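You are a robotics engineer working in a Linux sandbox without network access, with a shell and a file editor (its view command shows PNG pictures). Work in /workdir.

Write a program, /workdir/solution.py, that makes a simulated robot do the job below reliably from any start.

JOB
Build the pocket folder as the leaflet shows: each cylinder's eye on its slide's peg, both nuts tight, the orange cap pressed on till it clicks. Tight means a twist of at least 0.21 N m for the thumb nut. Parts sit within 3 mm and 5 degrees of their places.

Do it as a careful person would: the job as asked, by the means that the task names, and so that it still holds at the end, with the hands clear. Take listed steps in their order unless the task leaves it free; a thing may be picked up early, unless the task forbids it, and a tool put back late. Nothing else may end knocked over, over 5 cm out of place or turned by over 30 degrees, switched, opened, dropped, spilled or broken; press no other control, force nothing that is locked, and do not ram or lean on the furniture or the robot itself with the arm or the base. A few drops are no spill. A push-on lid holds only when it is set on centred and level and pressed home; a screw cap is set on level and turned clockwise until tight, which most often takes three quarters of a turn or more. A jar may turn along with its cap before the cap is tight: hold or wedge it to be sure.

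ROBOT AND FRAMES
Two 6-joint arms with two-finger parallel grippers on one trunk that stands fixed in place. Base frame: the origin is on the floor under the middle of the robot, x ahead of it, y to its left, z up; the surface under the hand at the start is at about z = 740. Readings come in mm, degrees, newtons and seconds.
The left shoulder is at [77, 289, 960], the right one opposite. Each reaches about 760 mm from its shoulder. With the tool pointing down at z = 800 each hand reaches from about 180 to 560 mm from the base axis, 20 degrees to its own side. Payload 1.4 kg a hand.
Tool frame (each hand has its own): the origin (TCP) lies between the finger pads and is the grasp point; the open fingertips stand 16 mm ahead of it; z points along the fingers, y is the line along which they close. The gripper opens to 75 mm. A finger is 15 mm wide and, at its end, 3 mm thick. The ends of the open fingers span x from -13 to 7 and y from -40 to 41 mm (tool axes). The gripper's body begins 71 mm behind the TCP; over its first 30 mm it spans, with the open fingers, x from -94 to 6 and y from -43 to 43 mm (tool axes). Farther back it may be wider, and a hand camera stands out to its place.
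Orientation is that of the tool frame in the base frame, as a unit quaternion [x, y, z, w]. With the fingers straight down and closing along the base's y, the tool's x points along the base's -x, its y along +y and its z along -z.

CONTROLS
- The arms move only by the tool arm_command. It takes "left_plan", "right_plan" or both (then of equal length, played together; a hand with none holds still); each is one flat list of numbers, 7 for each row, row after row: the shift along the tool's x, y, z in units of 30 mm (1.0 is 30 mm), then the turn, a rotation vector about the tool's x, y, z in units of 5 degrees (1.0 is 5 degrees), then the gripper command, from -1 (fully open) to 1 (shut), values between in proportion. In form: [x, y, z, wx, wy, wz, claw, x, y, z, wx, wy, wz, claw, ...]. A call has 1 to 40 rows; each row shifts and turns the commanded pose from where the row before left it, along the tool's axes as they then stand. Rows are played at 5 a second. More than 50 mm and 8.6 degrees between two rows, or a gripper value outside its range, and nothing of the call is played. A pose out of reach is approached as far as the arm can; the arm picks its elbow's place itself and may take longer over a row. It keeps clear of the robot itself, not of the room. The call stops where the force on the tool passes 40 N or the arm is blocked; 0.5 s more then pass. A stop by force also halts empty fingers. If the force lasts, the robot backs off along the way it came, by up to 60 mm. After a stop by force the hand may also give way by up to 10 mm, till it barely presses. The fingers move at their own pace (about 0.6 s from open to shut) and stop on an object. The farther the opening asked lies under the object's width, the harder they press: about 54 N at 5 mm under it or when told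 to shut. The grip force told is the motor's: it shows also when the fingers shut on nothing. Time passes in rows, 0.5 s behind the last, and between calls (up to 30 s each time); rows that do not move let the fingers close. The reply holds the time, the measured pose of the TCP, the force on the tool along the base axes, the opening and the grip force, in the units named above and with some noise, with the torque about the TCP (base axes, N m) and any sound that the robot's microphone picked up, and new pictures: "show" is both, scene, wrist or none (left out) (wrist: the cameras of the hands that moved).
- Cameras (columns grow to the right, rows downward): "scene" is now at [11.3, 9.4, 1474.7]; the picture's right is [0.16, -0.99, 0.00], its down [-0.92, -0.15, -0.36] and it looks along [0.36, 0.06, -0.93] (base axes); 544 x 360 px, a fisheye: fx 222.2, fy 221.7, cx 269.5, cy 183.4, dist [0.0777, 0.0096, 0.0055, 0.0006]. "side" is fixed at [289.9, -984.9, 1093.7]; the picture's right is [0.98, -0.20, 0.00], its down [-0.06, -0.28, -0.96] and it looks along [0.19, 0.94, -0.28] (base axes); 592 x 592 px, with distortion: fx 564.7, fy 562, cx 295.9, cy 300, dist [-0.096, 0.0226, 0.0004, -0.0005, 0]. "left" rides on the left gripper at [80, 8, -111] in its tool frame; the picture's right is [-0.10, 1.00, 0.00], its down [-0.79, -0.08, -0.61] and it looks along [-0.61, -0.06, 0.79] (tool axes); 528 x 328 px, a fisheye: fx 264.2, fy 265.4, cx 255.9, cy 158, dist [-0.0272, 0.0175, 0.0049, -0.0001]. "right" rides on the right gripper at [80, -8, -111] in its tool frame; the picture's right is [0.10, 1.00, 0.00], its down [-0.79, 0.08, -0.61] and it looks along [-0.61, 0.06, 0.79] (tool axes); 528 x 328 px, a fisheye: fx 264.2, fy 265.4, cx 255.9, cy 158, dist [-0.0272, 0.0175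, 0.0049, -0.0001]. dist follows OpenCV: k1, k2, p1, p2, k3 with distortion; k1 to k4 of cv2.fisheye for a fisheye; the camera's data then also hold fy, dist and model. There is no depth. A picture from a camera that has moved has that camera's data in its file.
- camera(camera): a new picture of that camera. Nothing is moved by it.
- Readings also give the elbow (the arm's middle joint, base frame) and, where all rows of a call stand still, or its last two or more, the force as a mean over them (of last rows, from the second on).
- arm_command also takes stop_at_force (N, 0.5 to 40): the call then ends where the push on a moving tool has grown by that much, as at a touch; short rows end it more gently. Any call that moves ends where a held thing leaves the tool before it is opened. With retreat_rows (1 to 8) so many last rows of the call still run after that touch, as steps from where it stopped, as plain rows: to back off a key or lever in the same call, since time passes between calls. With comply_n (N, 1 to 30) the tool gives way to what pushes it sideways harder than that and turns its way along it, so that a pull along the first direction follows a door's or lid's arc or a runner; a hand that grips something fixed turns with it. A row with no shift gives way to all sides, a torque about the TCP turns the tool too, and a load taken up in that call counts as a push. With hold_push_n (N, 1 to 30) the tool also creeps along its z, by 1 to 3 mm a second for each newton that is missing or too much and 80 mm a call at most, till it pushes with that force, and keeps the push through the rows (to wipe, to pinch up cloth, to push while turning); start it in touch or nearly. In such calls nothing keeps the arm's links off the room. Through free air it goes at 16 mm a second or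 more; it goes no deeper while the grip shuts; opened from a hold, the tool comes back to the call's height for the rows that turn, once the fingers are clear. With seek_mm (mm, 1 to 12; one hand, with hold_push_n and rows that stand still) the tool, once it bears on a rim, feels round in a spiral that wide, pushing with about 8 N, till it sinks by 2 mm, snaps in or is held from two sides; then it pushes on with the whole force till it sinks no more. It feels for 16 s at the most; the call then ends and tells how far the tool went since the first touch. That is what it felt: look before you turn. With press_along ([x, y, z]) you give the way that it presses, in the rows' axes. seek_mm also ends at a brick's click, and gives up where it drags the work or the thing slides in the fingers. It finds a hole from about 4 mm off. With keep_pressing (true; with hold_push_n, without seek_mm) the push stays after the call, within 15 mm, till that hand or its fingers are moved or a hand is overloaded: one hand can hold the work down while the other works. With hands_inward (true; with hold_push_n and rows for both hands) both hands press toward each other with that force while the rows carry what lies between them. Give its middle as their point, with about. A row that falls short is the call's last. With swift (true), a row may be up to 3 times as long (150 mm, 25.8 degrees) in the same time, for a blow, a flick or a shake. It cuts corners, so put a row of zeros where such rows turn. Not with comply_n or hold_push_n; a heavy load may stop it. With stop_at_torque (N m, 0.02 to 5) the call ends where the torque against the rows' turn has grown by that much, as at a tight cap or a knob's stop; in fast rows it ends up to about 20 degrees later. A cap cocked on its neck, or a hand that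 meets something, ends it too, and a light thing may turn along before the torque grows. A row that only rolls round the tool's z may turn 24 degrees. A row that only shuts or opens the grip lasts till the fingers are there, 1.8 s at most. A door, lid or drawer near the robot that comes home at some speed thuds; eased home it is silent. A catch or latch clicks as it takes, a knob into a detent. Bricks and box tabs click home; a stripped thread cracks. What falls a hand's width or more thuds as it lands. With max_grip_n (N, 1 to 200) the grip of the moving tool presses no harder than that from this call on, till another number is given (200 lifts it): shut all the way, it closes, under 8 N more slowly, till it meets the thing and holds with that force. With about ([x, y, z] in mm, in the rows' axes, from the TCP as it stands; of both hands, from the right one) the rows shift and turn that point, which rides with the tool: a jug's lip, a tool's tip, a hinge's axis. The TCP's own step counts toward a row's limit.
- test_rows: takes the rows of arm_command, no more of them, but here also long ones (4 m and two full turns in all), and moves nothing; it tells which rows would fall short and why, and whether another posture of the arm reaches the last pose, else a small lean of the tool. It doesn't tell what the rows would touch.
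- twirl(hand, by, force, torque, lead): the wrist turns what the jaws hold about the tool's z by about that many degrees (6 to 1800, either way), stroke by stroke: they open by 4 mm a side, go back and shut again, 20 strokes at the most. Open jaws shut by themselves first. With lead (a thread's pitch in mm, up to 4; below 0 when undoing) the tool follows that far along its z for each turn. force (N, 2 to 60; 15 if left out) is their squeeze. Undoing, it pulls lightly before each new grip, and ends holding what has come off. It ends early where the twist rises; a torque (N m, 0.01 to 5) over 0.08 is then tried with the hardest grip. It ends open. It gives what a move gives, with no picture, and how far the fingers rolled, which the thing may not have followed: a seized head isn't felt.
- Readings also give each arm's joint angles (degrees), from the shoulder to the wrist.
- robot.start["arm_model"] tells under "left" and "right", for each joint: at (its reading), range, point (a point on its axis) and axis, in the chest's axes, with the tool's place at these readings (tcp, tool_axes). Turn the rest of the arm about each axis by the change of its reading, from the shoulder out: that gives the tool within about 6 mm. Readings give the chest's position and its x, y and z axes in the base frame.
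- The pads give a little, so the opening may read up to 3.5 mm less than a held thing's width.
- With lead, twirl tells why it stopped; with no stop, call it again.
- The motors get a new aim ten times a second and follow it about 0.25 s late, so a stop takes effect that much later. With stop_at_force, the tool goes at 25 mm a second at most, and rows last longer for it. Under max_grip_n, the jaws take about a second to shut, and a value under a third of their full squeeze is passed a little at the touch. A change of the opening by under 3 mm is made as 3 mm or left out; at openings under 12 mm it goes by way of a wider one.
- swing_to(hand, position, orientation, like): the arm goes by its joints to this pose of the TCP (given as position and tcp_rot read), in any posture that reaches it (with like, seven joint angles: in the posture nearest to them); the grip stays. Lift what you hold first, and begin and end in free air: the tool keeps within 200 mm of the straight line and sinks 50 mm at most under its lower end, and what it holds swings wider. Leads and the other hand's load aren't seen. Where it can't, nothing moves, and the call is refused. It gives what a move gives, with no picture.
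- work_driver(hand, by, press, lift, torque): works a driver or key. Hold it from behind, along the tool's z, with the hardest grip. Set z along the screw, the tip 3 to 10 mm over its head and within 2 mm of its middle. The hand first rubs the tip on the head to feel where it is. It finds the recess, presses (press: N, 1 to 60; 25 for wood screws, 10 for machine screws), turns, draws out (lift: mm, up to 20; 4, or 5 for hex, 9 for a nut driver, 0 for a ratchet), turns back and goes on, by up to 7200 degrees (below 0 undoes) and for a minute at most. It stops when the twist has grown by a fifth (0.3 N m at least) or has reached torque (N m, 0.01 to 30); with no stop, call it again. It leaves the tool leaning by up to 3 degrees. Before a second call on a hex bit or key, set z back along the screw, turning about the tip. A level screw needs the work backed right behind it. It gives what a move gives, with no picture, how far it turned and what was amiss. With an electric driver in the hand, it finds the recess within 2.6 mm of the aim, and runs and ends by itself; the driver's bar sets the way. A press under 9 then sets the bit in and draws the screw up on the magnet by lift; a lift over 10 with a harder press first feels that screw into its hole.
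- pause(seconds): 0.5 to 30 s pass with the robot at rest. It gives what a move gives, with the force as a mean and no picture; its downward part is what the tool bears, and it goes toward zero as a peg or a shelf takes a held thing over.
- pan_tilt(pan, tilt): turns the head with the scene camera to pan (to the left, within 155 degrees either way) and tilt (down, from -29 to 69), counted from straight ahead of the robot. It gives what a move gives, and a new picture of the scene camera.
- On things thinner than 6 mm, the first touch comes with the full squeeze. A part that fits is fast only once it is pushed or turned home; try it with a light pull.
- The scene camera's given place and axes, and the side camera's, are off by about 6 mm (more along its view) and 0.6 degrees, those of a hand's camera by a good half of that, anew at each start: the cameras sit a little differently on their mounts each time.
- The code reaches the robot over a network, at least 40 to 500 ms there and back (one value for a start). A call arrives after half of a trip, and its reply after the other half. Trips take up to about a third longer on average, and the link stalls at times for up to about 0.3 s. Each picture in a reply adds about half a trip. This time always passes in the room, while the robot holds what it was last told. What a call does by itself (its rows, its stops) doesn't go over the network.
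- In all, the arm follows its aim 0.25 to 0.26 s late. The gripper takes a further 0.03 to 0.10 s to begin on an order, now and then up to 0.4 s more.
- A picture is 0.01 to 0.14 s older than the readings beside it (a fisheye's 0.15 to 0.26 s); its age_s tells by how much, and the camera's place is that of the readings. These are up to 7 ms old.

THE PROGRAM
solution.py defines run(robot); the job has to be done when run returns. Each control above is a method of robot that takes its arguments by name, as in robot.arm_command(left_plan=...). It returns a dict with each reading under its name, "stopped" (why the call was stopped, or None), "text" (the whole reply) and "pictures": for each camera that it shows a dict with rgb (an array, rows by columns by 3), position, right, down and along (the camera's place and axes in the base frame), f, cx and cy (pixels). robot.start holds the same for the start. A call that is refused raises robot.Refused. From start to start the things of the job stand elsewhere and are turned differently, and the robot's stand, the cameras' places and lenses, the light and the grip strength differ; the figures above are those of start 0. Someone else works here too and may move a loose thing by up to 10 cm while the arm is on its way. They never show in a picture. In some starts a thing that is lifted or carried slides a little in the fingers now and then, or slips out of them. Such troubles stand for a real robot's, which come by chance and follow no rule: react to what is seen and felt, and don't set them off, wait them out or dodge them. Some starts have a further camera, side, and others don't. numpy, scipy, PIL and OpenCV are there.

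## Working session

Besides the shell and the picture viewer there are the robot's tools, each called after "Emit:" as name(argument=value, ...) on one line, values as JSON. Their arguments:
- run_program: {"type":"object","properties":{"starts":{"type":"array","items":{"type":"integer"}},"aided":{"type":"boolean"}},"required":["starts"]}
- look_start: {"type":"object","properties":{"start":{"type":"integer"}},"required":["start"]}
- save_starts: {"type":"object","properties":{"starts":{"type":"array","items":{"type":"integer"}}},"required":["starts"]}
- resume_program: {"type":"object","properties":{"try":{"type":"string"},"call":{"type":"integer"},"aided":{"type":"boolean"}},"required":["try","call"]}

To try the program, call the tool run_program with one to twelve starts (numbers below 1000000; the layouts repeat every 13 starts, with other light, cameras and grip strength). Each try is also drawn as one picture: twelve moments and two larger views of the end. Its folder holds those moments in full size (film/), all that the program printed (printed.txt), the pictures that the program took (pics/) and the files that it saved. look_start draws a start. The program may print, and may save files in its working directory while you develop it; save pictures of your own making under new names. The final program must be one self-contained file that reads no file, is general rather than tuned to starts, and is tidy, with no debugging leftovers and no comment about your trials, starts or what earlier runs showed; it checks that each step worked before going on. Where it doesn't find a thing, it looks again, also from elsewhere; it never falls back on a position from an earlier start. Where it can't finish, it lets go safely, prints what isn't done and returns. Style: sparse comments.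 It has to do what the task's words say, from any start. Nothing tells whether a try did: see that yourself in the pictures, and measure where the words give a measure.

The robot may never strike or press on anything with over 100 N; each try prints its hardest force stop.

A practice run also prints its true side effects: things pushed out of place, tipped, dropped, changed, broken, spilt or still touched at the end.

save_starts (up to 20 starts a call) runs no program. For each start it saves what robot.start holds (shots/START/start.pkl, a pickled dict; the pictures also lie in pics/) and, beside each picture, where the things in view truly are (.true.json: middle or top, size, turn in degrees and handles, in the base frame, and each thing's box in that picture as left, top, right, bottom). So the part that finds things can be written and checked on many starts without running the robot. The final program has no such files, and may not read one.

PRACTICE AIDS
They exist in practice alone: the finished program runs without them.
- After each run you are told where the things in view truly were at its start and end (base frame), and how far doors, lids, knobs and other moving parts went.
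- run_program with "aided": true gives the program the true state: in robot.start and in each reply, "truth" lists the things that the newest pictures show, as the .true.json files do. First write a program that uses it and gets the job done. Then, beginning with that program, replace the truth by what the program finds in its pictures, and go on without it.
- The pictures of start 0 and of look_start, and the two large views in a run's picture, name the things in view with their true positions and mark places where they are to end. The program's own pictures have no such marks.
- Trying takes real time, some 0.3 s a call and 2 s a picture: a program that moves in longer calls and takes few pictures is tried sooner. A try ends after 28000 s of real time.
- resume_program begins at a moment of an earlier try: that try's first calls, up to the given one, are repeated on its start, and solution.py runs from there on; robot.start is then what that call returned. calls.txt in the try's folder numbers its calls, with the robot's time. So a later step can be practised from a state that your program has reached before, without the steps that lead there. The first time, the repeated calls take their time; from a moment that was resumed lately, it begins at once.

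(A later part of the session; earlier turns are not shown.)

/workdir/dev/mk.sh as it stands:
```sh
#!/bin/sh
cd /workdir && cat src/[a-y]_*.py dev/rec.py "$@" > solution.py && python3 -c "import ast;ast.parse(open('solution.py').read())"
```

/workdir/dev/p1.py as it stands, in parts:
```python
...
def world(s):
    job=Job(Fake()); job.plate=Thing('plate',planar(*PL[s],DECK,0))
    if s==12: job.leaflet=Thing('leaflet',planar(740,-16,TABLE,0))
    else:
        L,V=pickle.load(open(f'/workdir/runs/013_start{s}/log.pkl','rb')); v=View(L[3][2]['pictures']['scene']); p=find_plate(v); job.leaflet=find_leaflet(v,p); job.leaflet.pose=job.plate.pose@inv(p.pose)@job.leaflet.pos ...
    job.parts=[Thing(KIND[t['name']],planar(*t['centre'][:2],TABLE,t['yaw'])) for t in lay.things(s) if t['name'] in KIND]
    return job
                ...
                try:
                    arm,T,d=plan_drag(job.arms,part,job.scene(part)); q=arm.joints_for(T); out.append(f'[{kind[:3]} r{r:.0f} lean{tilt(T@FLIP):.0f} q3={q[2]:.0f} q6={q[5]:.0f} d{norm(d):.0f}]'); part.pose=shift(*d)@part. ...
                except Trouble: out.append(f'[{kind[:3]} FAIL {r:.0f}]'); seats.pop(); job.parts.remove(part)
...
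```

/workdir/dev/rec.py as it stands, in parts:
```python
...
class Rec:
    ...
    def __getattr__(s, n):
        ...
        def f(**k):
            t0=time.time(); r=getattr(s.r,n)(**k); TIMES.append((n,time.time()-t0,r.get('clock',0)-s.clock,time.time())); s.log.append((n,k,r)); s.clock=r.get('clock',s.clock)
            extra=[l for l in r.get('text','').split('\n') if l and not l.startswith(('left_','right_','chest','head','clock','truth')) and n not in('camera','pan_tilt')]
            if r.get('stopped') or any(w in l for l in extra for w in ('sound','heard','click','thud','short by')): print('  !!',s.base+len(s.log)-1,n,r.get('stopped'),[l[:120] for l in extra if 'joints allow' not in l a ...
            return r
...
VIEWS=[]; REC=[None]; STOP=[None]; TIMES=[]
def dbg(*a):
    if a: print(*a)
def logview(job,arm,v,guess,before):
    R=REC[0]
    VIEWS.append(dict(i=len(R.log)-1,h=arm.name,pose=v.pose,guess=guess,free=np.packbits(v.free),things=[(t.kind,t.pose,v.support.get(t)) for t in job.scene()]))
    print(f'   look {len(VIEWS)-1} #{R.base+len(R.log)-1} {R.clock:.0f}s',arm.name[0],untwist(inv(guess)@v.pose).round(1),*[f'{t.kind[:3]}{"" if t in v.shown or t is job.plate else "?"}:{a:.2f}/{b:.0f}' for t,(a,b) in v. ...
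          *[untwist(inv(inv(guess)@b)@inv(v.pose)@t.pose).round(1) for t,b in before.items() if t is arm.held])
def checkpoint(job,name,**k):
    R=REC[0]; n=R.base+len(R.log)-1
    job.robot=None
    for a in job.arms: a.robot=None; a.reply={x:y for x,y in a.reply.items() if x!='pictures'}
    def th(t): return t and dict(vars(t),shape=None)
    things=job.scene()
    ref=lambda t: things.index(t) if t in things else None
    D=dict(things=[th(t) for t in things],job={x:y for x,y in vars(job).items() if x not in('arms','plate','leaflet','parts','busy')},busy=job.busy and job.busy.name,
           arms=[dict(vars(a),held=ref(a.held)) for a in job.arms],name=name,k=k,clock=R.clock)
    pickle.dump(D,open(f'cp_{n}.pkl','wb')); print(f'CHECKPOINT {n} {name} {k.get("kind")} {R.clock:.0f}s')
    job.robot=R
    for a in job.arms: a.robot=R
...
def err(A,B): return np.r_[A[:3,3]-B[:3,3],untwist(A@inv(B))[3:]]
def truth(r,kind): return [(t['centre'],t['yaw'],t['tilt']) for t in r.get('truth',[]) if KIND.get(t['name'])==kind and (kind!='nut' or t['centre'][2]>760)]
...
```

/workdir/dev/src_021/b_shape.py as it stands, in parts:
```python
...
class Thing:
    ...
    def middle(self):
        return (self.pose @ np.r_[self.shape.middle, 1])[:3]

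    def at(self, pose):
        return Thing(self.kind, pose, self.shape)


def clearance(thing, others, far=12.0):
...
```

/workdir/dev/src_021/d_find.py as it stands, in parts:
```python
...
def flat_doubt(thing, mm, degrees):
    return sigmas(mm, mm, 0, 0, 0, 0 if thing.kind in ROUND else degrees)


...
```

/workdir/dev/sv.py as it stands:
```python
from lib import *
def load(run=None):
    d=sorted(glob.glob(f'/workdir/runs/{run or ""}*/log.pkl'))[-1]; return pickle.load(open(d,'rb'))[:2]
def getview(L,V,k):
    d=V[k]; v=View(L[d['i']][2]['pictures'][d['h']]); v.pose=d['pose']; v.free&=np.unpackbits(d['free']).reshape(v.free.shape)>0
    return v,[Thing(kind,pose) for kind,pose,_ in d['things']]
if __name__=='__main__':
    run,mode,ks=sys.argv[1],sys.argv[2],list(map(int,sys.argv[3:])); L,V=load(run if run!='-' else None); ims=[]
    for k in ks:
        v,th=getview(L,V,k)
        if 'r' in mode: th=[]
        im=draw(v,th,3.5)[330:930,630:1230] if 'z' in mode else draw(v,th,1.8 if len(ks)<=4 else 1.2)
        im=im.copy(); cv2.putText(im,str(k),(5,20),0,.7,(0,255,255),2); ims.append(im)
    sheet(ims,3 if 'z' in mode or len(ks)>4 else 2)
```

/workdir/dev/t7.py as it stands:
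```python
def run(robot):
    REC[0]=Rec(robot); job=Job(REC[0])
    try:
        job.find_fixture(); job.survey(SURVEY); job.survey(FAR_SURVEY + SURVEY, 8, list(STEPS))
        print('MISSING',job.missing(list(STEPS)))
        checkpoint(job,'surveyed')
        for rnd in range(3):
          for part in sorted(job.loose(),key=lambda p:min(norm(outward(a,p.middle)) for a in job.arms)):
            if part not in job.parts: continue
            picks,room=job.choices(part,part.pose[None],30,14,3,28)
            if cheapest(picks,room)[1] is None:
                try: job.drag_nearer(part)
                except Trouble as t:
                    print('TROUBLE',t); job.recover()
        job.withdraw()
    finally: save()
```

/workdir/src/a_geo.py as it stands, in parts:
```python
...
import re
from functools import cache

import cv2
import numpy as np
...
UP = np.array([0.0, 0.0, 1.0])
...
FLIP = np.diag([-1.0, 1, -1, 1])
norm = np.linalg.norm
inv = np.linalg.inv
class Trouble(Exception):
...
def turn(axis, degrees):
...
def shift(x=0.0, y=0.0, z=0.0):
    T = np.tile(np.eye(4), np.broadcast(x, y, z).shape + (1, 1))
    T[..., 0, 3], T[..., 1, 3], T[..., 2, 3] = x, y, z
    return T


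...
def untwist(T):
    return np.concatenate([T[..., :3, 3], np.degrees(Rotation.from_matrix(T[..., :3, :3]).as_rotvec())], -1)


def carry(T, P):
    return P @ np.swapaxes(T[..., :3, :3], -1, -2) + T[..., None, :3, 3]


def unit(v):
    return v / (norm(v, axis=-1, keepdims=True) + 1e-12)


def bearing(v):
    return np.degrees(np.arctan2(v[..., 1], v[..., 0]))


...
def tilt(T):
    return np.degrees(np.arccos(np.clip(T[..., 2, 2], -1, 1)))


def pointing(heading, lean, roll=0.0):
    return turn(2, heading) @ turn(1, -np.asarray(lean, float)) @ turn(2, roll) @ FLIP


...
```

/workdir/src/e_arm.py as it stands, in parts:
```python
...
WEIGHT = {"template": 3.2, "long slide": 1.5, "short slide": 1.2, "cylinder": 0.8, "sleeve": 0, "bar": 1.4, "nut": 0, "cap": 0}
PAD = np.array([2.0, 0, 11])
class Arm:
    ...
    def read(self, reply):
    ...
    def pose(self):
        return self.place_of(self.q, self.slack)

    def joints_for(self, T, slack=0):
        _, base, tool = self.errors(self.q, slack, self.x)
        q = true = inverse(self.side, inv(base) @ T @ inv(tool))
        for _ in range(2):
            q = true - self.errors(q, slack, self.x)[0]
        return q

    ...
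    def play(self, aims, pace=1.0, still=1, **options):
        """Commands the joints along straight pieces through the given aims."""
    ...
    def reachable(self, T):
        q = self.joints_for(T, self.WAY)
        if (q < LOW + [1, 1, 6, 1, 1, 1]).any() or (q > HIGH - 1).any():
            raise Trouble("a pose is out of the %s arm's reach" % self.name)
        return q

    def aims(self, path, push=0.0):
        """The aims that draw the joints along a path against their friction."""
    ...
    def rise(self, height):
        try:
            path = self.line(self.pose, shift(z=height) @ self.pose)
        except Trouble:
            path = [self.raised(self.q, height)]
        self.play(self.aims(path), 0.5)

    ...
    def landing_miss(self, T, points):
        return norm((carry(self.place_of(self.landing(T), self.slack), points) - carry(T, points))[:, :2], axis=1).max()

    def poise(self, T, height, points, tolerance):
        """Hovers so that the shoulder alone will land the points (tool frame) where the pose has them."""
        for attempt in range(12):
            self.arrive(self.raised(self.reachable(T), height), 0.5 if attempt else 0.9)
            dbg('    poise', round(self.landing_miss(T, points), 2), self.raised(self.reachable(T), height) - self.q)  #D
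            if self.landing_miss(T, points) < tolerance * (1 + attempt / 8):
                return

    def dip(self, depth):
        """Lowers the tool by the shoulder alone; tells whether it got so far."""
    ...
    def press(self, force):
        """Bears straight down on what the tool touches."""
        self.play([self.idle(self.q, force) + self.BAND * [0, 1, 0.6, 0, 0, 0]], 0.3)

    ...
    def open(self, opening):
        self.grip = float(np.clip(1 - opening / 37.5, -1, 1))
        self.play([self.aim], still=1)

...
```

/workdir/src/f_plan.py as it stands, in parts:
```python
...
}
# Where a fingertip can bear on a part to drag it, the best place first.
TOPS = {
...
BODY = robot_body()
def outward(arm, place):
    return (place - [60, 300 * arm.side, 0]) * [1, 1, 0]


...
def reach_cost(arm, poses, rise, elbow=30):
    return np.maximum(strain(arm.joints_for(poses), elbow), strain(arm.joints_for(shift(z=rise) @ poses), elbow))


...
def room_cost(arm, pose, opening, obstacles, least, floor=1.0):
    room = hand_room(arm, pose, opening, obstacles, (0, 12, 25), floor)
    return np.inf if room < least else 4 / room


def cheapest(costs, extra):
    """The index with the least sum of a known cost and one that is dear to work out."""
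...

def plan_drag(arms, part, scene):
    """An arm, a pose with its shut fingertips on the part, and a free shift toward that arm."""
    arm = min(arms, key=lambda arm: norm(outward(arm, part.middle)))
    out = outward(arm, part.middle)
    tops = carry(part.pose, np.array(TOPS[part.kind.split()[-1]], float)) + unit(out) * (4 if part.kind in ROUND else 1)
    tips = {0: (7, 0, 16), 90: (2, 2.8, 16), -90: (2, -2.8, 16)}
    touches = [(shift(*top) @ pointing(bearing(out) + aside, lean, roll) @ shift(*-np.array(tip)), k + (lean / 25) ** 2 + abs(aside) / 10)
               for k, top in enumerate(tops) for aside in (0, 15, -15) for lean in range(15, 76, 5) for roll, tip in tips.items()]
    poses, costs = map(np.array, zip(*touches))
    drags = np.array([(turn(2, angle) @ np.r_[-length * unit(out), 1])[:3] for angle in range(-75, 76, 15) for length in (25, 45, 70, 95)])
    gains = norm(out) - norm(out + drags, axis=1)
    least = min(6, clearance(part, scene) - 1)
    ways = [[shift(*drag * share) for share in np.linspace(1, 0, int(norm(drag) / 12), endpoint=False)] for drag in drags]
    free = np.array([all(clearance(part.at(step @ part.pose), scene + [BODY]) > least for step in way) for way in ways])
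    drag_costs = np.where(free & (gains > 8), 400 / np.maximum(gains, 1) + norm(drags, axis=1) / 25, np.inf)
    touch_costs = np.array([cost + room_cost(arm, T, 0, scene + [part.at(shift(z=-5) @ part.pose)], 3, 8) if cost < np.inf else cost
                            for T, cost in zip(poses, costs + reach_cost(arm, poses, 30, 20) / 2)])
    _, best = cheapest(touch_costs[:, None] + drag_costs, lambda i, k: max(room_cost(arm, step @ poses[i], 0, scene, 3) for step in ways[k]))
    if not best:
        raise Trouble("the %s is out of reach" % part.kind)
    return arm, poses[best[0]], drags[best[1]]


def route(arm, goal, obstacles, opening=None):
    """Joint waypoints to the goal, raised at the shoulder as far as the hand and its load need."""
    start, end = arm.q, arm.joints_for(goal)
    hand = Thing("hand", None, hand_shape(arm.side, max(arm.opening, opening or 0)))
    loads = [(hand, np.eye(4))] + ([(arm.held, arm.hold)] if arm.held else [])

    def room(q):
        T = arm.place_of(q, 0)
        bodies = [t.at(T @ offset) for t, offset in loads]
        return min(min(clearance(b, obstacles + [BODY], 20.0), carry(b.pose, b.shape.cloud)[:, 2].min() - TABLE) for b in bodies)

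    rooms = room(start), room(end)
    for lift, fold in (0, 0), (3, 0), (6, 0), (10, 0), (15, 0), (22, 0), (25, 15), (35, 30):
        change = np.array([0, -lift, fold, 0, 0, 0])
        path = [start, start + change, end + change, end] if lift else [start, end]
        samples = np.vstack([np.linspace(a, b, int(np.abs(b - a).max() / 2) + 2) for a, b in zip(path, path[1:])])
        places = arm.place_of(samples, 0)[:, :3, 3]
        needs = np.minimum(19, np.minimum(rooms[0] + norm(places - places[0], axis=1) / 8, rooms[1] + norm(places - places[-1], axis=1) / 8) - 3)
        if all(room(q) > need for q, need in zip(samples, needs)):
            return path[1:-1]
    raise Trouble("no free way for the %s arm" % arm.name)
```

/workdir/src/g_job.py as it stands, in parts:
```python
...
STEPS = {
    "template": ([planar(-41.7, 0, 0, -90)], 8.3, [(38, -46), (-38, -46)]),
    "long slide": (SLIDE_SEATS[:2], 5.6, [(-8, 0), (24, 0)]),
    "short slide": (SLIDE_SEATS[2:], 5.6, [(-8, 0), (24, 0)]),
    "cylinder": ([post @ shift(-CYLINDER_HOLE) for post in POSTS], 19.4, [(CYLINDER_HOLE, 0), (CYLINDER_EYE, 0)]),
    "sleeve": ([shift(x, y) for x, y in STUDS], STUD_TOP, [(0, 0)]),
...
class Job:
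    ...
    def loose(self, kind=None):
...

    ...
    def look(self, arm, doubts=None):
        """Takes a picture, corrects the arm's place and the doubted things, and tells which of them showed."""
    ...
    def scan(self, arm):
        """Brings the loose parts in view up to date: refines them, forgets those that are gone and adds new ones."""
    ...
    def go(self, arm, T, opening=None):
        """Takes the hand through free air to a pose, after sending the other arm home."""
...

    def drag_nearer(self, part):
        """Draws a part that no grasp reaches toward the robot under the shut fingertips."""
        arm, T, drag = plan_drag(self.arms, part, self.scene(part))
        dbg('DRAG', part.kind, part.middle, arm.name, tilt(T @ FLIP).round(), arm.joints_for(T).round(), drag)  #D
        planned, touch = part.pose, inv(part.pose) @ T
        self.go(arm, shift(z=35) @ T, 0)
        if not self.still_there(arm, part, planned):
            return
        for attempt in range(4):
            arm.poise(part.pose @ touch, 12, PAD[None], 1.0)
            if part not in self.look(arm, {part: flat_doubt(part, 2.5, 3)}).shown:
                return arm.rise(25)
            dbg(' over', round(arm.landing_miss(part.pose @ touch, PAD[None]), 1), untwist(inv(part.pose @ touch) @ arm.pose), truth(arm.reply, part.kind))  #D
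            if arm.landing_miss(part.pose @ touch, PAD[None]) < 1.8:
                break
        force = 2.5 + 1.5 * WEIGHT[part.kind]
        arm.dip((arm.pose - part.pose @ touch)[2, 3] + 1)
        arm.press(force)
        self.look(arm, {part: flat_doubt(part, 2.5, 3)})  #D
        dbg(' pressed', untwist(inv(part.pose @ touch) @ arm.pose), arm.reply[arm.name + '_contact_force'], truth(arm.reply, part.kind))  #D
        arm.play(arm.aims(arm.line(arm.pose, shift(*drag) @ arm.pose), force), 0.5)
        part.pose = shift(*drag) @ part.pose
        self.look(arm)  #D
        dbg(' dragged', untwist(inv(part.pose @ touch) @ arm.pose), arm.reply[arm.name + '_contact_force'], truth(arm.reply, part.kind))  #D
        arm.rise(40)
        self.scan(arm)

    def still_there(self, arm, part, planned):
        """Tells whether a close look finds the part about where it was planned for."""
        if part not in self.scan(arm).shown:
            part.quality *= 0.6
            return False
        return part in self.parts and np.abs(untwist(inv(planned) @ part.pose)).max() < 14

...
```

```bash
cd /workdir; python3 - <<'E'
p='/workdir/src/f_plan.py'; s=open(p).read()
a=s.index('# Where a fingertip can bear'); b=s.index('LEANS =')
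s=s[:a]+s[b:]
a=s.index('def plan_drag'); b=s.index('def route')
s=s[:a]+'''def hooks(part, out):
    """The points of the part's upper rims that face outward, with the cost of dragging it by each."""
    edges = part.shape.edges
    points, sides = carry(part.pose, edges[:, :3]), (edges[:, 6:9] + edges[:, 9:] - UP) @ part.pose[:3, :3].T
    upper = (np.maximum(edges[:, 8], edges[:, 11]) > 0.9) & (edges[:, 2] > 8) & (sides @ out > 0.6)
    offsets = points - part.middle
    costs = np.abs(np.cross(offsets, out)[:, 2]) / 4 + 6 * (1 - sides @ out) + np.maximum(-offsets @ out, 0) / 2 + edges[:, 2] / 10
    best = []
    for i in np.argsort(costs):
        if upper[i] and all(norm(points[i] - points[j]) > 6 for j in best):
            best.append(i)
    return zip(points[best[:8]], costs[best[:8]])


def plan_drag(arms, part, scene):
    """An arm, an opening, a pose with the back of the lower finger over the part's far rim, and a free shift inward."""
    arm = min(arms, key=lambda arm: norm(outward(arm, part.middle)))
    out = unit(outward(arm, part.middle))
    touches = []
    for point, cost in hooks(part, out):
        for over, aside, lean, k, opening in product((6, 3, -5), (0, 15, -15), range(40, 71, 5), (1, -1), (0, 30, 60)):
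            back = 2, -k * (opening / 2 + 2.8 + max(over, 0) / 6), 16 - max(over, 0)
            T = shift(*point + min(over, 0) * out) @ pointing(bearing(out) + aside, lean, 90 * k) @ shift(*-np.array(back))
            touches.append((T, opening, cost + (6 - over) + (lean / 25) ** 2 + abs(aside) / 10 - opening / 60))
    poses, openings, costs = map(np.array, zip(*touches))
    drags = np.array([(turn(2, angle) @ np.r_[-length * out, 1])[:3] for angle in range(-30, 31, 15) for length in (20, 40, 60)])
    least = min(6, clearance(part, scene) - 1)
    ways = [[shift(*drag * share) for share in np.linspace(1, 0, int(norm(drag) / 10), endpoint=False)] for drag in drags]
    free = [all(clearance(part.at(step @ part.pose), scene + [BODY]) > least for step in way) for way in ways]
    drag_costs = np.where(free, 200 / -(drags @ out) + np.abs(np.cross(drags, out)[:, 2]) / 10, np.inf)

    @cache
    def start_room(i):
        return room_cost(arm, poses[i], openings[i], scene + [part.at(shift(z=-5) @ part.pose)], 3, 8)

    def room(i, k):
        if start_room(i) == np.inf:
            return np.inf
        return start_room(i) + max(room_cost(arm, shift(z=-5) @ step @ poses[i], openings[i], scene, 2) for step in ways[k]) * 3

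    _, best = cheapest((costs + reach_cost(arm, poses, 30, 20) / 3)[:, None] + drag_costs, room)
    if not best:
        raise Trouble("the %s is out of reach" % part.kind)
    return arm, openings[best[0]], poses[best[0]], drags[best[1]]


'''+s[b:]
open(p,'w').write(s)
p='/workdir/src/a_geo.py'; s=open(p).read()
s=s.replace('from functools import cache\n','from functools import cache\nfrom itertools import product\n')
open(p,'w').write(s)
p='/workdir/src/g_job.py'; s=open(p).read()
a=s.index('    def drag_nearer'); b=s.index('    def still_there')
s=s[:a]+'''    def drag_nearer(self, part):
        """Draws a part that no grasp reaches toward the robot under the back of a finger."""
        arm, opening, T, drag = plan_drag(self.arms, part, self.scene(part))
        dbg('DRAG', part.kind, part.middle, arm.name, opening, tilt(T @ FLIP).round(), arm.joints_for(T).round(), drag, (inv(T) @ part.pose)[:3, 3])  #D
        planned, touch, tips = part.pose, inv(part.pose) @ T, np.array([PAD + [0, k * opening / 2, 0] for k in (1, -1)])
        self.go(arm, shift(z=35) @ T, opening)
        if not self.still_there(arm, part, planned):
            return
        for attempt in range(4):
            arm.poise(part.pose @ touch, 14, tips, 1.2)
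            if part not in self.look(arm, {part: flat_doubt(part, 2.5, 3)}).shown:
                return arm.rise(25)
            dbg(' over', round(arm.landing_miss(part.pose @ touch, tips), 1), untwist(inv(part.pose @ touch) @ arm.pose), truth(arm.reply, part.kind))  #D
            if arm.landing_miss(part.pose @ touch, tips) < 1.8:
                break
        force = 2 + WEIGHT[part.kind]
        arm.dip((arm.pose - part.pose @ touch)[2, 3] + 1)
        arm.press(force)
        start, place = arm.pose, part.pose
        dbg(' pressed', err(arm.pose, part.pose @ touch), arm.reply[arm.name + '_contact_force'], truth(arm.reply, part.kind))  #D
        for share in np.linspace(0, 1, int(norm(drag) / 14) + 1)[1:]:
            arm.play(arm.aims(arm.reachable((shift(*drag * share) @ start)[None]), force), 0.3)
            moved = (arm.pose - start)[:3, 3]
            dbg(' dragged', err(arm.pose, start), arm.reply[arm.name + '_contact_force'], truth(arm.reply, part.kind))  #D
            if moved[2] < -8:
                break
            part.pose = shift(*moved[:2]) @ place
        arm.rise(45)
        self.scan(arm)

'''+s[b:]
open(p,'w').write(s)
p='/workdir/dev/rec.py'; s=open(p).read()
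s=s.replace('''def dbg(*a):
    if a: print(*a)
''','''_print=print
def dbg(*a):
    with open('dbg.txt','a') as f: _print(*a,file=f)
def print(*a):
    dbg(*a); _print(*a)
''').replace("print('  !!'","dbg('  !!'").replace("print(f'   look","dbg(f'   look").replace("print(f'CHECKPOINT","dbg(f'CHECKPOINT")
open(p,'w').write(s)
p='/workdir/dev/p1.py'; s=open(p).read()
s=s.replace("arm,T,d=plan_drag(job.arms,part,job.scene(part)); q=arm.joints_for(T); out.append(f'[{kind[:3]} r{r:.0f} lean","t1=time.time(); arm,op,T,d=plan_drag(job.arms,part,job.scene(part)); q=arm.joints_for(T); out.append(f'[{kind[:3]} r{r:.0f} {time.time()-t1:.1f}s op{op} tip{(inv(part.pose)@T@[2,-np.sign(T[2,1])*(op/2+2.8),16,1])[:3].round()} lean")
open(p,'w').write(s)
E
cd dev; cat > p6.py <<'E'
from p1 import *
for s in map(int,sys.argv[1:]):
    job=world(s)
    for part in job.loose():
        r=np.hypot(part.middle[0]-60,abs(part.middle[1])-300)
        if r<705: continue
        order=list(STEPS)
        scene=[t for t in job.scene(part) if t.kind not in order or order.index(t.kind)>order.index(part.kind)]
        t1=time.time()
        try:
            arm,op,T,d=plan_drag(job.arms,part,scene); q=arm.joints_for(T); out=unit(outward(arm,part.middle))
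            tip=(T@[2,-np.sign(T[2,1])*(op/2+2.8),16,1])[:3]
            print(s,f'{part.kind} r{r:.0f} {time.time()-t1:.1f}s op{op} tip{carry(inv(part.pose),tip[None])[0].round()} out{(tip-part.middle)@out:.0f} lean{tilt(T@FLIP):.0f} q3={q[2]:.0f} q6={q[5]:.0f} d{d.round()} outdir{(out@part.pose[:3,:3]).round(1)}')
        except Trouble: print(s,part.kind,r,'FAIL',time.time()-t1)
E
python3 p6.py 3 4 5 6 7 10 11 12
```

```text
3 sleeve 717.8147393304208 FAIL 0.5446062088012695
4 nut 735.2720584926371 FAIL 0.1235959529876709
5 cylinder 742.0083168046992 FAIL 0.6245408058166504
5 long slide 718.3630993220097 FAIL 0.6845529079437256
6 long slide 727.5718436980973 FAIL 0.2586953639984131
7 nut 710.3407632960395 FAIL 0.26600122451782227
10 nut 728.9938271343592 FAIL 0.1881411075592041
10 cap 719.0111264785824 FAIL 0.4192686080932617
11 short slide r718 0.9s op0 tip[24. -2. 20.] out-24 lean45 q3=46 q6=87 d[-59.   8.   0.] outdir[-1.   0.2  0. ]
12 sleeve 726.8920139883228 FAIL 0.5710678100585938
```

```bash
cd /workdir; sed -i 's/back = 2, -k \* (opening/back = 2, k * (opening/' src/f_plan.py; cd dev; python3 p6.py 3 4 5 6 7 10 11 12
```

```text
3 sleeve r718 1.0s op60 tip[-11.   9.  19.] out15 lean60 q3=41 q6=-97 d[-60.   7.   0.] outdir[-0.7  0.7  0. ]
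4 nut r735 0.8s op0 tip[16. 11. 13.] out19 lean65 q3=36 q6=-96 d[-60.  -2.   0.] outdir[0.9 0.5 0. ]
5 cylinder r742 0.8s op30 tip[14. -7. 32.] out15 lean65 q3=31 q6=96 d[-60.  -5.   0.] outdir[ 0.8 -0.7  0. ]
5 long slide r718 0.8s op30 tip[16. 15. 12.] out22 lean65 q3=39 q6=88 d[-37. -14.   0.] outdir[0.8 0.7 0. ]
6 long slide r728 0.5s op0 tip[25.  4. 23.] out25 lean65 q3=31 q6=88 d[-60.  -2.   0.] outdir[0.9 0.3 0. ]
7 nut r710 0.7s op30 tip[-10.  16.  13.] out19 lean60 q3=40 q6=-88 d[-60.  -2.   0.] outdir[-0.6  0.8  0. ]
10 nut r729 0.5s op0 tip[-17.  10.  13.] out19 lean65 q3=34 q6=88 d[-60.  -5.   0.] outdir[-0.9  0.5  0. ]
10 cap r719 0.6s op0 tip[ 6. 14. 20.] out15 lean60 q3=42 q6=88 d[-60.  -0.   0.] outdir[0.4 0.9 0. ]
11 short slide r718 0.4s op0 tip[-21.   5.  11.] out22 lean55 q3=34 q6=98 d[-59.   8.   0.] outdir[-1.   0.2  0. ]
12 sleeve r727 0.5s op0 tip[ -8. -13.  19.] out15 lean60 q3=35 q6=88 d[-60.  -3.   0.] outdir[-0.5 -0.8  0. ]
```

```bash
cd /workdir; python3 - <<'E'
s=open('dev/t7.py').read()
s=s.replace("for rnd in range(3)","for rnd in range(2)")
open('dev/t7.py','w').write(s)
E
dev/mk.sh dev/t7.py
```

```text
(no output)
```

Emit:
run_program(starts=[4,5,6,10], aided=true)

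```text
start 4: the program ran to its end; ended at 121 s after 55 calls; force stops 0; side effects: none; picture: runs/023_start4/film.png
truly, at the start (base frame, mm): pocket template middle [493.0, 367.0, 750.0], turned -90.0 degrees; long folding slide middle [452.0, 602.0, 752.0], turned 161.0 degrees; air cylinder middle [362.0, -139.0, 757.0], turned 52.0 degrees; long folding slide middle [664.0, 424.0, 752.0], turned -177.0 degrees; air cylinder middle [384.0, 71.0, 757.0], turned -171.0 degrees; short folding slide middle [740.0, 293.0, 752.0], turned 60.0 degrees; air cylinder middle [406.0, 200.0, 757.0], turned 179.0 degrees; short folding slide middle [374.0, 481.0, 752.0], turned -150.0 degrees; air cylinder middle [684.0, -269.0, 757.0], turned -178.0 degrees; bridge bar middle [362.0, -288.0, 745.0], turned -5.0 degrees; spacer sleeve middle [531.0, -291.0, 751.0], turned 2.0 degrees; spacer sleeve middle [541.0, -149.0, 751.0], turned -118.0 degrees; thumb nut middle [795.0, -280.0, 747.0], turned -27.0 degrees; thumb nut middle [501.0, -203.0, 747.0], turned 37.0 degrees; size coding cap middle [620.0, -127.0, 752.0], turned -80.0 degrees
truly, at the end (base frame, mm): pocket template middle [493.0, 367.0, 750.0], turned -90.0 degrees; long folding slide middle [452.0, 602.0, 752.0], turned 161.0 degrees; air cylinder middle [362.0, -139.0, 757.0], turned 52.0 degrees; long folding slide middle [664.0, 424.0, 752.0], turned -177.0 degrees; air cylinder middle [384.0, 71.0, 757.0], turned -171.0 degrees; short folding slide middle [740.0, 293.0, 752.0], turned 60.0 degrees; air cylinder middle [406.0, 200.0, 757.0], turned 179.0 degrees; short folding slide middle [374.0, 481.0, 752.0], turned -150.0 degrees; air cylinder middle [684.0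, -269.0, 757.0], turned -178.0 degrees; bridge bar middle [362.0, -288.0, 745.0], turned -5.0 degrees; spacer sleeve middle [531.0, -291.0, 751.0], turned 2.0 degrees; spacer sleeve middle [541.0, -149.0, 751.0], turned -118.0 degrees; thumb nut middle [743.0, -293.0, 747.0], turned -28.0 degrees; thumb nut middle [501.0, -203.0, 747.0], turned 37.0 degrees; size coding cap middle [620.0, -127.0, 752.0], turned -80.0 degrees
MISSING []

start 5: the program ran to its end; ended at 162 s after 72 calls; force stops 0; side effects: none; picture: runs/023_start5/film.png
truly, at the start (base frame, mm): pocket template middle [274.0, 105.0, 750.0], turned -93.0 degrees; long folding slide middle [487.0, 532.0, 752.0], turned -173.0 degrees; air cylinder middle [799.0, -232.0, 757.0], turned 46.0 degrees; long folding slide middle [732.0, 554.0, 752.0], turned -20.0 degrees; air cylinder middle [543.0, -314.0, 757.0], turned -129.0 degrees; short folding slide middle [484.0, 399.0, 752.0], turned -162.0 degrees; air cylinder middle [509.0, -144.0, 757.0], turned -51.0 degrees; short folding slide middle [606.0, 485.0, 752.0], turned -149.0 degrees; air cylinder middle [640.0, -200.0, 757.0], turned 59.0 degrees; bridge bar middle [373.0, -410.0, 745.0], turned -46.0 degrees; spacer sleeve middle [708.0, -214.0, 751.0], turned 164.0 degrees; spacer sleeve middle [373.0, 58.0, 751.0], turned -124.0 degrees; thumb nut middle [359.0, -19.0, 747.0], turned 65.0 degrees; thumb nut middle [395.0, -170.0, 747.0], turned 128.0 degrees; size coding cap middle [694.0, -284.0, 752.0], turned 31.0 degrees
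truly, at the end (base frame, mm): pocket template middle [274.0, 105.0, 750.0], turned -93.0 degrees; long folding slide middle [487.0, 532.0, 752.0], turned -173.0 degrees; air cylinder middle [738.0, -237.0, 757.0], turned 45.0 degrees; long folding slide middle [678.0, 535.0, 752.0], turned -32.0 degrees; air cylinder middle [543.0, -314.0, 757.0], turned -129.0 degrees; short folding slide middle [484.0, 399.0, 752.0], turned -162.0 degrees; air cylinder middle [509.0, -144.0, 757.0], turned -51.0 degrees; short folding slide middle [606.0, 485.0, 752.0], turned -149.0 degrees; air cylinder middle [640.0, -200.0, 757.0], turned 59.0 degrees; bridge bar middle [373.0, -410.0, 745.0], turned -46.0 degrees; spacer sleeve middle [708.0, -214.0, 751.0], turned 164.0 degrees; spacer sleeve middle [373.0, 58.0, 751.0], turned -124.0 degrees; thumb nut middle [359.0, -19.0, 747.0], turned 65.0 degrees; thumb nut middle [395.0, -170.0, 747.0], turned 128.0 degrees; size coding cap middle [694.0, -284.0, 752.0], turned 31.0 degrees
MISSING []
TROUBLE the cylinder is out of reach

start 6: the program ran to its end; ended at 105 s after 49 calls; force stops 0; side effects: none; picture: runs/023_start6/film.png
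truly, at the start (base frame, mm): pocket template middle [458.0, 260.0, 750.0], turned -172.0 degrees; long folding slide middle [395.0, 400.0, 752.0], turned 80.0 degrees; air cylinder middle [459.0, -307.0, 757.0], turned -85.0 degrees; long folding slide middle [787.0, 330.0, 752.0], turned -18.0 degrees; air cylinder middle [564.0, -221.0, 757.0], turned -164.0 degrees; short folding slide middle [608.0, 356.0, 752.0], turned -154.0 degrees; air cylinder middle [276.0, -225.0, 757.0], turned 131.0 degrees; short folding slide middle [637.0, 251.0, 752.0], turned 148.0 degrees; air cylinder middle [705.0, -319.0, 757.0], turned -98.0 degrees; bridge bar middle [463.0, -491.0, 745.0], turned 98.0 degrees; spacer sleeve middle [534.0, -313.0, 751.0], turned -167.0 degrees; spacer sleeve middle [670.0, -248.0, 751.0], turned 93.0 degrees; thumb nut middle [323.0, -49.0, 747.0], turned 69.0 degrees; thumb nut middle [349.0, -326.0, 747.0], turned -49.0 degrees; size coding cap middle [573.0, -401.0, 752.0], turned -102.0 degrees
truly, at the end (base frame, mm): pocket template middle [458.0, 260.0, 750.0], turned -172.0 degrees; long folding slide middle [395.0, 400.0, 752.0], turned 80.0 degrees; air cylinder middle [459.0, -307.0, 757.0], turned -85.0 degrees; long folding slide middle [728.0, 327.0, 752.0], turned -20.0 degrees; air cylinder middle [564.0, -221.0, 757.0], turned -164.0 degrees; short folding slide middle [608.0, 356.0, 752.0], turned -154.0 degrees; air cylinder middle [276.0, -225.0, 757.0], turned 131.0 degrees; short folding slide middle [637.0, 251.0, 752.0], turned 148.0 degrees; air cylinder middle [705.0, -319.0, 757.0], turned -98.0 degrees; bridge bar middle [463.0, -491.0, 745.0], turned 98.0 degrees; spacer sleeve middle [534.0, -313.0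, 751.0], turned -167.0 degrees; spacer sleeve middle [670.0, -248.0, 751.0], turned 93.0 degrees; thumb nut middle [323.0, -49.0, 747.0], turned 69.0 degrees; thumb nut middle [349.0, -326.0, 747.0], turned -49.0 degrees; size coding cap middle [573.0, -401.0, 752.0], turned -102.0 degrees
MISSING []

start 10: the program ran to its end; ended at 135 s after 56 calls; force stops 0; side effects: none; picture: runs/023_start10/film.png
truly, at the start (base frame, mm): pocket template middle [308.0, 208.0, 750.0], turned -167.0 degrees; long folding slide middle [482.0, 298.0, 752.0], turned -5.0 degrees; air cylinder middle [506.0, -268.0, 757.0], turned -106.0 degrees; long folding slide middle [713.0, 388.0, 752.0], turned 163.0 degrees; air cylinder middle [480.0, -362.0, 757.0], turned 148.0 degrees; short folding slide middle [508.0, 409.0, 752.0], turned -105.0 degrees; air cylinder middle [285.0, -118.0, 757.0], turned -80.0 degrees; short folding slide middle [349.0, 38.0, 752.0], turned 111.0 degrees; air cylinder middle [677.0, -259.0, 757.0], turned -180.0 degrees; bridge bar middle [521.0, -526.0, 745.0], turned -51.0 degrees; spacer sleeve middle [349.0, -347.0, 751.0], turned 37.0 degrees; spacer sleeve middle [331.0, -25.0, 751.0], turned 62.0 degrees; thumb nut middle [786.0, -234.0, 747.0], turned -145.0 degrees; thumb nut middle [581.0, -389.0, 747.0], turned 62.0 degrees; size coding cap middle [779.0, -296.0, 752.0], turned -67.0 degrees
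truly, at the end (base frame, mm): pocket template middle [308.0, 208.0, 750.0], turned -167.0 degrees; long folding slide middle [482.0, 298.0, 752.0], turned -5.0 degrees; air cylinder middle [506.0, -268.0, 757.0], turned -106.0 degrees; long folding slide middle [713.0, 388.0, 752.0], turned 163.0 degrees; air cylinder middle [480.0, -362.0, 757.0], turned 148.0 degrees; short folding slide middle [508.0, 409.0, 752.0], turned -105.0 degrees; air cylinder middle [285.0, -118.0, 757.0], turned -80.0 degrees; short folding slide middle [349.0, 38.0, 752.0], turned 111.0 degrees; air cylinder middle [677.0, -259.0, 757.0], turned -180.0 degrees; bridge bar middle [521.0, -526.0, 745.0], turned -51.0 degrees; spacer sleeve middle [349.0, -347.0, 751.0], turned 37.0 degrees; spacer sleeve middle [331.0, -25.0, 751.0], turned 62.0 degrees; thumb nut middle [786.0, -234.0, 747.0], turned -145.0 degrees; thumb nut middle [581.0, -389.0, 747.0], turned 62.0 degrees; size coding cap middle [724.0, -292.0, 752.0], turned -67.0 degrees
MISSING []
TROUBLE a pose is out of the right arm's reach
```

```bash
cd /workdir; for d in runs/023*; do echo $d; sed -n '/MISSING/,$p' $d/dbg.txt | grep -v -e 'poise' -e '   look' | cut -c1-200; done
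```

```text
runs/023_start10
MISSING []
CHECKPOINT 32 surveyed None 60s
DRAG cap [ 788.   -307.41  751.  ] right 30 60.0 [-4. 83. 40. -5. 88. 90.] [-60.     0.61   0.  ] [  1.9  -42.75  12.51]
 new nut [ 793.33 -243.67  747.38] 0.64 [('nut', np.float64(0.46))]
 over 1.2 [-0.31 15.56 -3.4  -1.24  0.    0.18] [([779.0, -296.0, 752.0], -67.0, 0)]
 pressed [ 1.26 -0.33 -0.57  0.32 -0.18 -0.1 ] [-4.8, 0.6, 5.3] [([779.0, -296.0, 752.0], -67.0, 1)]
 dragged [-12.94  -0.21   0.27   0.13  -0.34  -0.04] [12.6, -0.9, -2.1] [([767.0, -295.0, 752.0], -67.0, 0)]
 dragged [-28.36   0.64   0.79   0.24  -0.22  -0.03] [11.9, -0.9, -2.1] [([752.0, -294.0, 752.0], -67.0, 0)]
 dragged [-43.22   1.88   0.97   0.14  -0.79   0.09] [9.0, -0.7, -2.6] [([738.0, -293.0, 752.0], -67.0, 0)]
 dragged [-57.94   1.67   1.42  -0.03  -0.76   0.02] [8.5, 0.4, -1.4] [([724.0, -292.0, 752.0], -67.0, 0)]
DRAG nut [ 792.78 -245.28  747.37] right 60 60.0 [  7.  88.  28.   2.  80. -94.] [-54.05  26.05   0.  ] [-2.49 52.99  6.26]
 over 2.9 [  2.26 -13.58  -6.76   1.46  -0.01  -0.14] []
TROUBLE a pose is out of the right arm's reach
runs/023_start4
MISSING []
CHECKPOINT 32 surveyed None 65s
DRAG nut [ 798.97 -281.3   747.37] right 60 70.0 [-3. 97. 21. -6. 84. 84.] [-57.54 -16.99   0.  ] [  2.34 -49.6   12.97]
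 new nut [ 796.53 -280.71  747.38] 0.69 [('nut', np.float64(0.48))]
DRAG nut [ 796.53 -280.71  747.38] right 60 70.0 [ -4.  92.  30. -11.  83.  83.] [-57.53 -17.04   0.  ] [  9.11 -48.92  14.85]
 over 3.4 [-2.17 14.57  0.57 -0.67 -0.32 -0.07] []
 over 1.9 [ 0.54 10.19 -3.1  -0.81 -0.04 -0.22] []
 over 1.0 [-1.03 12.53 -2.16 -0.8  -0.18 -0.04] []
 pressed [-0.08 -4.04  0.33 -0.08 -0.31 -0.21] [0.4, 0.2, 3.4] []
 dragged [-13.39  -0.72   0.18   0.33  -0.13   0.66] [13.9, 0.5, -4.6] []
 dragged [-26.93  -4.14   0.24   0.34  -0.16   0.46] [11.5, -0.5, -4.0] []
 dragged [-40.8   -9.24   0.49   0.24  -0.51   0.57] [10.9, -0.7, -3.0] []
 dragged [-53.89 -14.81   0.51   0.02  -0.21   0.5 ] [8.8, -0.5, -2.5] []
runs/023_start5
MISSING []
CHECKPOINT 32 surveyed None 60s
DRAG long slide [728.54 555.56 752.1 ] left 60 70.0 [-25.  93.  29.  -9.  86.  88.] [-37.36 -14.28   0.  ] [ 2.21 51.71 -0.31]
 new long slide [733.36 564.74 752.1 ] 0.3 [('long slide', np.float64(0.25))]
DRAG cylinder [ 790.35 -231.54  756.85] right 30 70.0 [  5.  89.  35. -14. 103.  94.] [-59.74  -5.6    0.  ] [ -5.35 -53.26  13.86]
 over 3.2 [-2.84  5.71 -0.2  -0.35 -0.21  0.08] [([799.0, -232.0, 757.0], 46.0, 0), ([543.0, -314.0, 757.0], -129.0, 0), ([509.0, -144.0, 757.0], -51.0, 0), ([640.0, -200.0, 757.0], 59.0, 0)]
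 over 1.8 [-0.61 16.56 -1.7  -1.13 -0.28  0.44] [([799.0, -232.0, 757.0], 46.0, 0), ([543.0, -314.0, 757.0], -129.0, 0), ([509.0, -144.0, 757.0], -51.0, 0), ([640.0, -200.0, 757.0], 59.0, 0)]
 pressed [ 0.06 -3.96 -1.49  0.04  0.33 -0.57] [-2.6, -0.3, 4.9] [([799.0, -232.0, 757.0], 46.0, 0), ([543.0, -314.0, 757.0], -129.0, 0), ([509.0, -144.0, 757.0], -51.0, 0), ([640.0, -200.0, 757.0], 5
 dragged [-14.39  -1.51   0.36   0.21  -0.2    0.09] [11.4, 1.1, -1.5] [([784.0, -233.0, 757.0], 46.0, 0), ([543.0, -314.0, 757.0], -129.0, 0), ([509.0, -144.0, 757.0], -51.0, 0), ([640.0, -200.0, 757
 dragged [-29.56  -2.51   0.17   0.26  -0.45  -0.01] [10.9, 0.7, -1.8] [([769.0, -234.0, 757.0], 46.0, 0), ([543.0, -314.0, 757.0], -129.0, 0), ([509.0, -144.0, 757.0], -51.0, 0), ([640.0, -200.0, 757
 dragged [-43.99  -3.89   0.35   0.35  -0.35  -0.04] [9.5, 0.9, -2.2] [([754.0, -236.0, 757.0], 45.0, 0), ([543.0, -314.0, 757.0], -129.0, 0), ([509.0, -144.0, 757.0], -51.0, 0), ([640.0, -200.0, 757.
 dragged [-58.83  -5.15   0.36   0.46  -0.43  -0.1 ] [9.4, 0.5, -2.8] [([739.0, -237.0, 757.0], 45.0, 0), ([543.0, -314.0, 757.0], -129.0, 0), ([509.0, -144.0, 757.0], -51.0, 0), ([640.0, -200.0, 757.
TROUBLE the cylinder is out of reach
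DRAG long slide [733.36 564.74 752.1 ] left 60 70.0 [-21.  93.  29.  -9. 104.  94.] [-55.84 -21.95   0.  ] [-1.48 51.57  0.05]
 over 5.0 [ -3.97 -16.79  -3.67   1.29  -0.4   -0.28] [([487.0, 532.0, 752.0], -173.0, 0), ([732.0, 554.0, 752.0], -20.0, 0)]
 over 0.5 [  1.06 -15.57  -1.86   1.05  -0.16  -0.5 ] [([487.0, 532.0, 752.0], -173.0, 0), ([732.0, 554.0, 752.0], -20.0, 0)]
 pressed [-0.01  0.39 -0.8  -0.22 -0.08  0.42] [-0.1, 0.2, 5.0] [([487.0, 532.0, 752.0], -173.0, 0), ([732.0, 554.0, 752.0], -20.0, 0)]
 dragged [-13.37  -6.67  -2.01  -0.2   -0.34   0.01] [11.7, 4.8, -2.0] [([487.0, 532.0, 752.0], -173.0, 0), ([718.0, 548.0, 752.0], -20.0, 0)]
 dragged [-27.6  -11.93  -1.61  -0.21  -0.21   0.05] [10.4, 4.0, -1.9] [([487.0, 532.0, 752.0], -173.0, 0), ([705.0, 543.0, 752.0], -20.0, 0)]
 dragged [-41.56 -16.9   -1.26  -0.06  -0.28   0.02] [9.9, 2.6, -1.7] [([487.0, 532.0, 752.0], -173.0, 0), ([692.0, 538.0, 752.0], -25.0, 0)]
 dragged [-55.06 -22.12  -1.15  -0.06  -0.21   0.03] [8.3, 4.0, -1.6] [([487.0, 532.0, 752.0], -173.0, 0), ([678.0, 535.0, 752.0], -32.0, 0)]
runs/023_start6
MISSING []
CHECKPOINT 32 surveyed None 58s
DRAG long slide [792.93 321.38 752.1 ] left 60 70.0 [ -2.  88.  35. -13. 105. 100.] [-59.97  -1.75   0.  ] [-8.1  62.47  1.99]
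 over 3.7 [ -1.88 -18.4   -0.52   1.27  -0.64  -0.38] [([395.0, 400.0, 752.0], 80.0, 0), ([787.0, 330.0, 752.0], -18.0, 0)]
 over 0.3 [  0.68 -15.72  -2.53   1.1    0.26  -0.42] [([395.0, 400.0, 752.0], 80.0, 0), ([787.0, 330.0, 752.0], -18.0, 0)]
 pressed [-0.85  0.84 -1.59 -0.26  0.13 -0.14] [-5.1, 0.1, 6.2] [([395.0, 400.0, 752.0], 80.0, 0), ([787.0, 330.0, 752.0], -18.0, 0)]
 dragged [-15.14  -1.02  -0.41  -0.01  -0.33   0.04] [12.9, 1.2, -2.0] [([395.0, 400.0, 752.0], 80.0, 0), ([773.0, 329.0, 752.0], -18.0, 0)]
 dragged [-30.24  -1.58   0.04  -0.08  -0.28   0.08] [10.7, 0.2, -1.5] [([395.0, 400.0, 752.0], 80.0, 0), ([758.0, 329.0, 752.0], -19.0, 0)]
 dragged [-45.    -1.16   0.32  -0.14  -0.4    0.04] [10.7, 0.8, -1.4] [([395.0, 400.0, 752.0], 80.0, 0), ([744.0, 328.0, 752.0], -19.0, 0)]
 dragged [-59.39  -2.19   0.62  -0.11  -0.54   0.07] [9.4, 0.1, -1.9] [([395.0, 400.0, 752.0], 80.0, 0), ([730.0, 327.0, 752.0], -19.0, 0)]
```

```bash
cd /workdir; sed -i 's|(costs + reach_cost(arm, poses, 30, 20) / 3)|(costs + reach_cost(arm, poses, 30, 22))|' src/f_plan.py; grep -n "look [0-9] \|look 1[0-5] " runs/022_start3/printed.txt | cut -c1-150; cd dev; python3 sv.py 022_start3 - 0 1 2 3 4 30
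```

```text
1:   look 0 #5 8s l [-14.6   6.1   1.5   0.2   3.4   0.8] pla:0.92/358
9:   look 1 #7 12s l [ 3.5 -1.   1.7  0.   0.4  0.3] pla:0.90/378 cyl:0.98/119 cyl:0.92/84 tem:0.89/117
13:   look 2 #9 16s l [-0.7 -0.1  1.6 -0.4 -0.3 -0.4] pla:0.88/346 cyl:0.95/108 lon:0.92/78 tem:0.88/136
14:   look 3 #11 19s l [ 1.1  2.  -2.4 -0.5  0.6  0. ] pla:0.86/81 cyl:0.93/90
17:   look 4 #13 24s l [ 2.8  1.8 -0.5 -0.2 -0.3 -0.1] pla:0.86/194 cyl:0.91/78 sho:0.84/41 tem:0.86/45 sho:0.87/72 sho:0.81/73
19:   look 5 #15 28s l [-0.6 -0.5  0.1 -0.1 -0.2 -0.3] pla:0.86/319 sho:0.94/91 tem:0.97/194
20:   look 6 #17 31s l [ 0.4  0.9 -1.4  0.  -0.  -0.2] sho:0.95/81 lon:0.88/18 tem:0.86/133
21:   look 7 #20 38s r [-14.1  -0.6  -5.1   1.2   2.6   0.4] pla:0.93/367 cyl:0.89/118 cyl:0.95/69 nut:0.80/59 sho:0.80/59
24:   look 8 #22 41s r [-3.  -0.9  1.   0.4  0.1 -0.2] pla:0.95/396 cyl:0.89/124 cyl:0.88/26 tem:0.86/77 nut:0.80/38 sho:0.82/52 sho:0.91/56 sle:0.88/
28:   look 9 #24 45s r [-0.5 -2.2  0.3 -0.6  0.3  0.2] pla:0.93/407 cyl:0.91/89 cyl:0.94/108 sle:0.96/54 cyl:0.92/95 cap:0.95/38
31:   look 10 #26 49s r [ 0.5  1.8 -3.7 -0.4 -0.2  0.2] pla:0.88/155 cyl:0.93/80 cyl:0.94/99 bar:0.89/16 nut:0.76/40
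33:   look 11 #28 53s r [-3.   4.1  2.8 -0.5  0.2  0.1] pla:0.86/289 cyl:0.93/103 bar:0.98/81 nut:0.70/32 nut:0.76/42
36:   look 12 #30 57s r [-0.9 -0.4 -0.4 -0.  -0.1 -0. ] pla:0.91/434 cyl:0.95/96 sle:0.94/47 cyl:0.92/100 nut:0.94/71 sle:0.87/26 nut:0.81/68
37:   look 13 #32 60s r [ 0.1  0.7 -0.4 -0.1 -0.   0. ] pla:0.93/38 cyl:0.84/79 sle:0.91/38 cyl:0.90/103 nut:0.81/57 cap:0.91/20 bar?:0.45/2 nut:0.79/
38:   look 14 #34 65s r [ 1.1 -0.8 -0.3  0.1  0.3 -0.2] pla:0.88/382 tem:0.93/104 cyl:0.86/125
39:   look 15 #36 68s r [-2.2 -0.7 -0.5  0.2 -0.3  0.2] pla:0.94/207 cyl:0.94/152 sle:0.92/24 cyl:0.90/47 cap:0.96/47 sle:0.88/19
```

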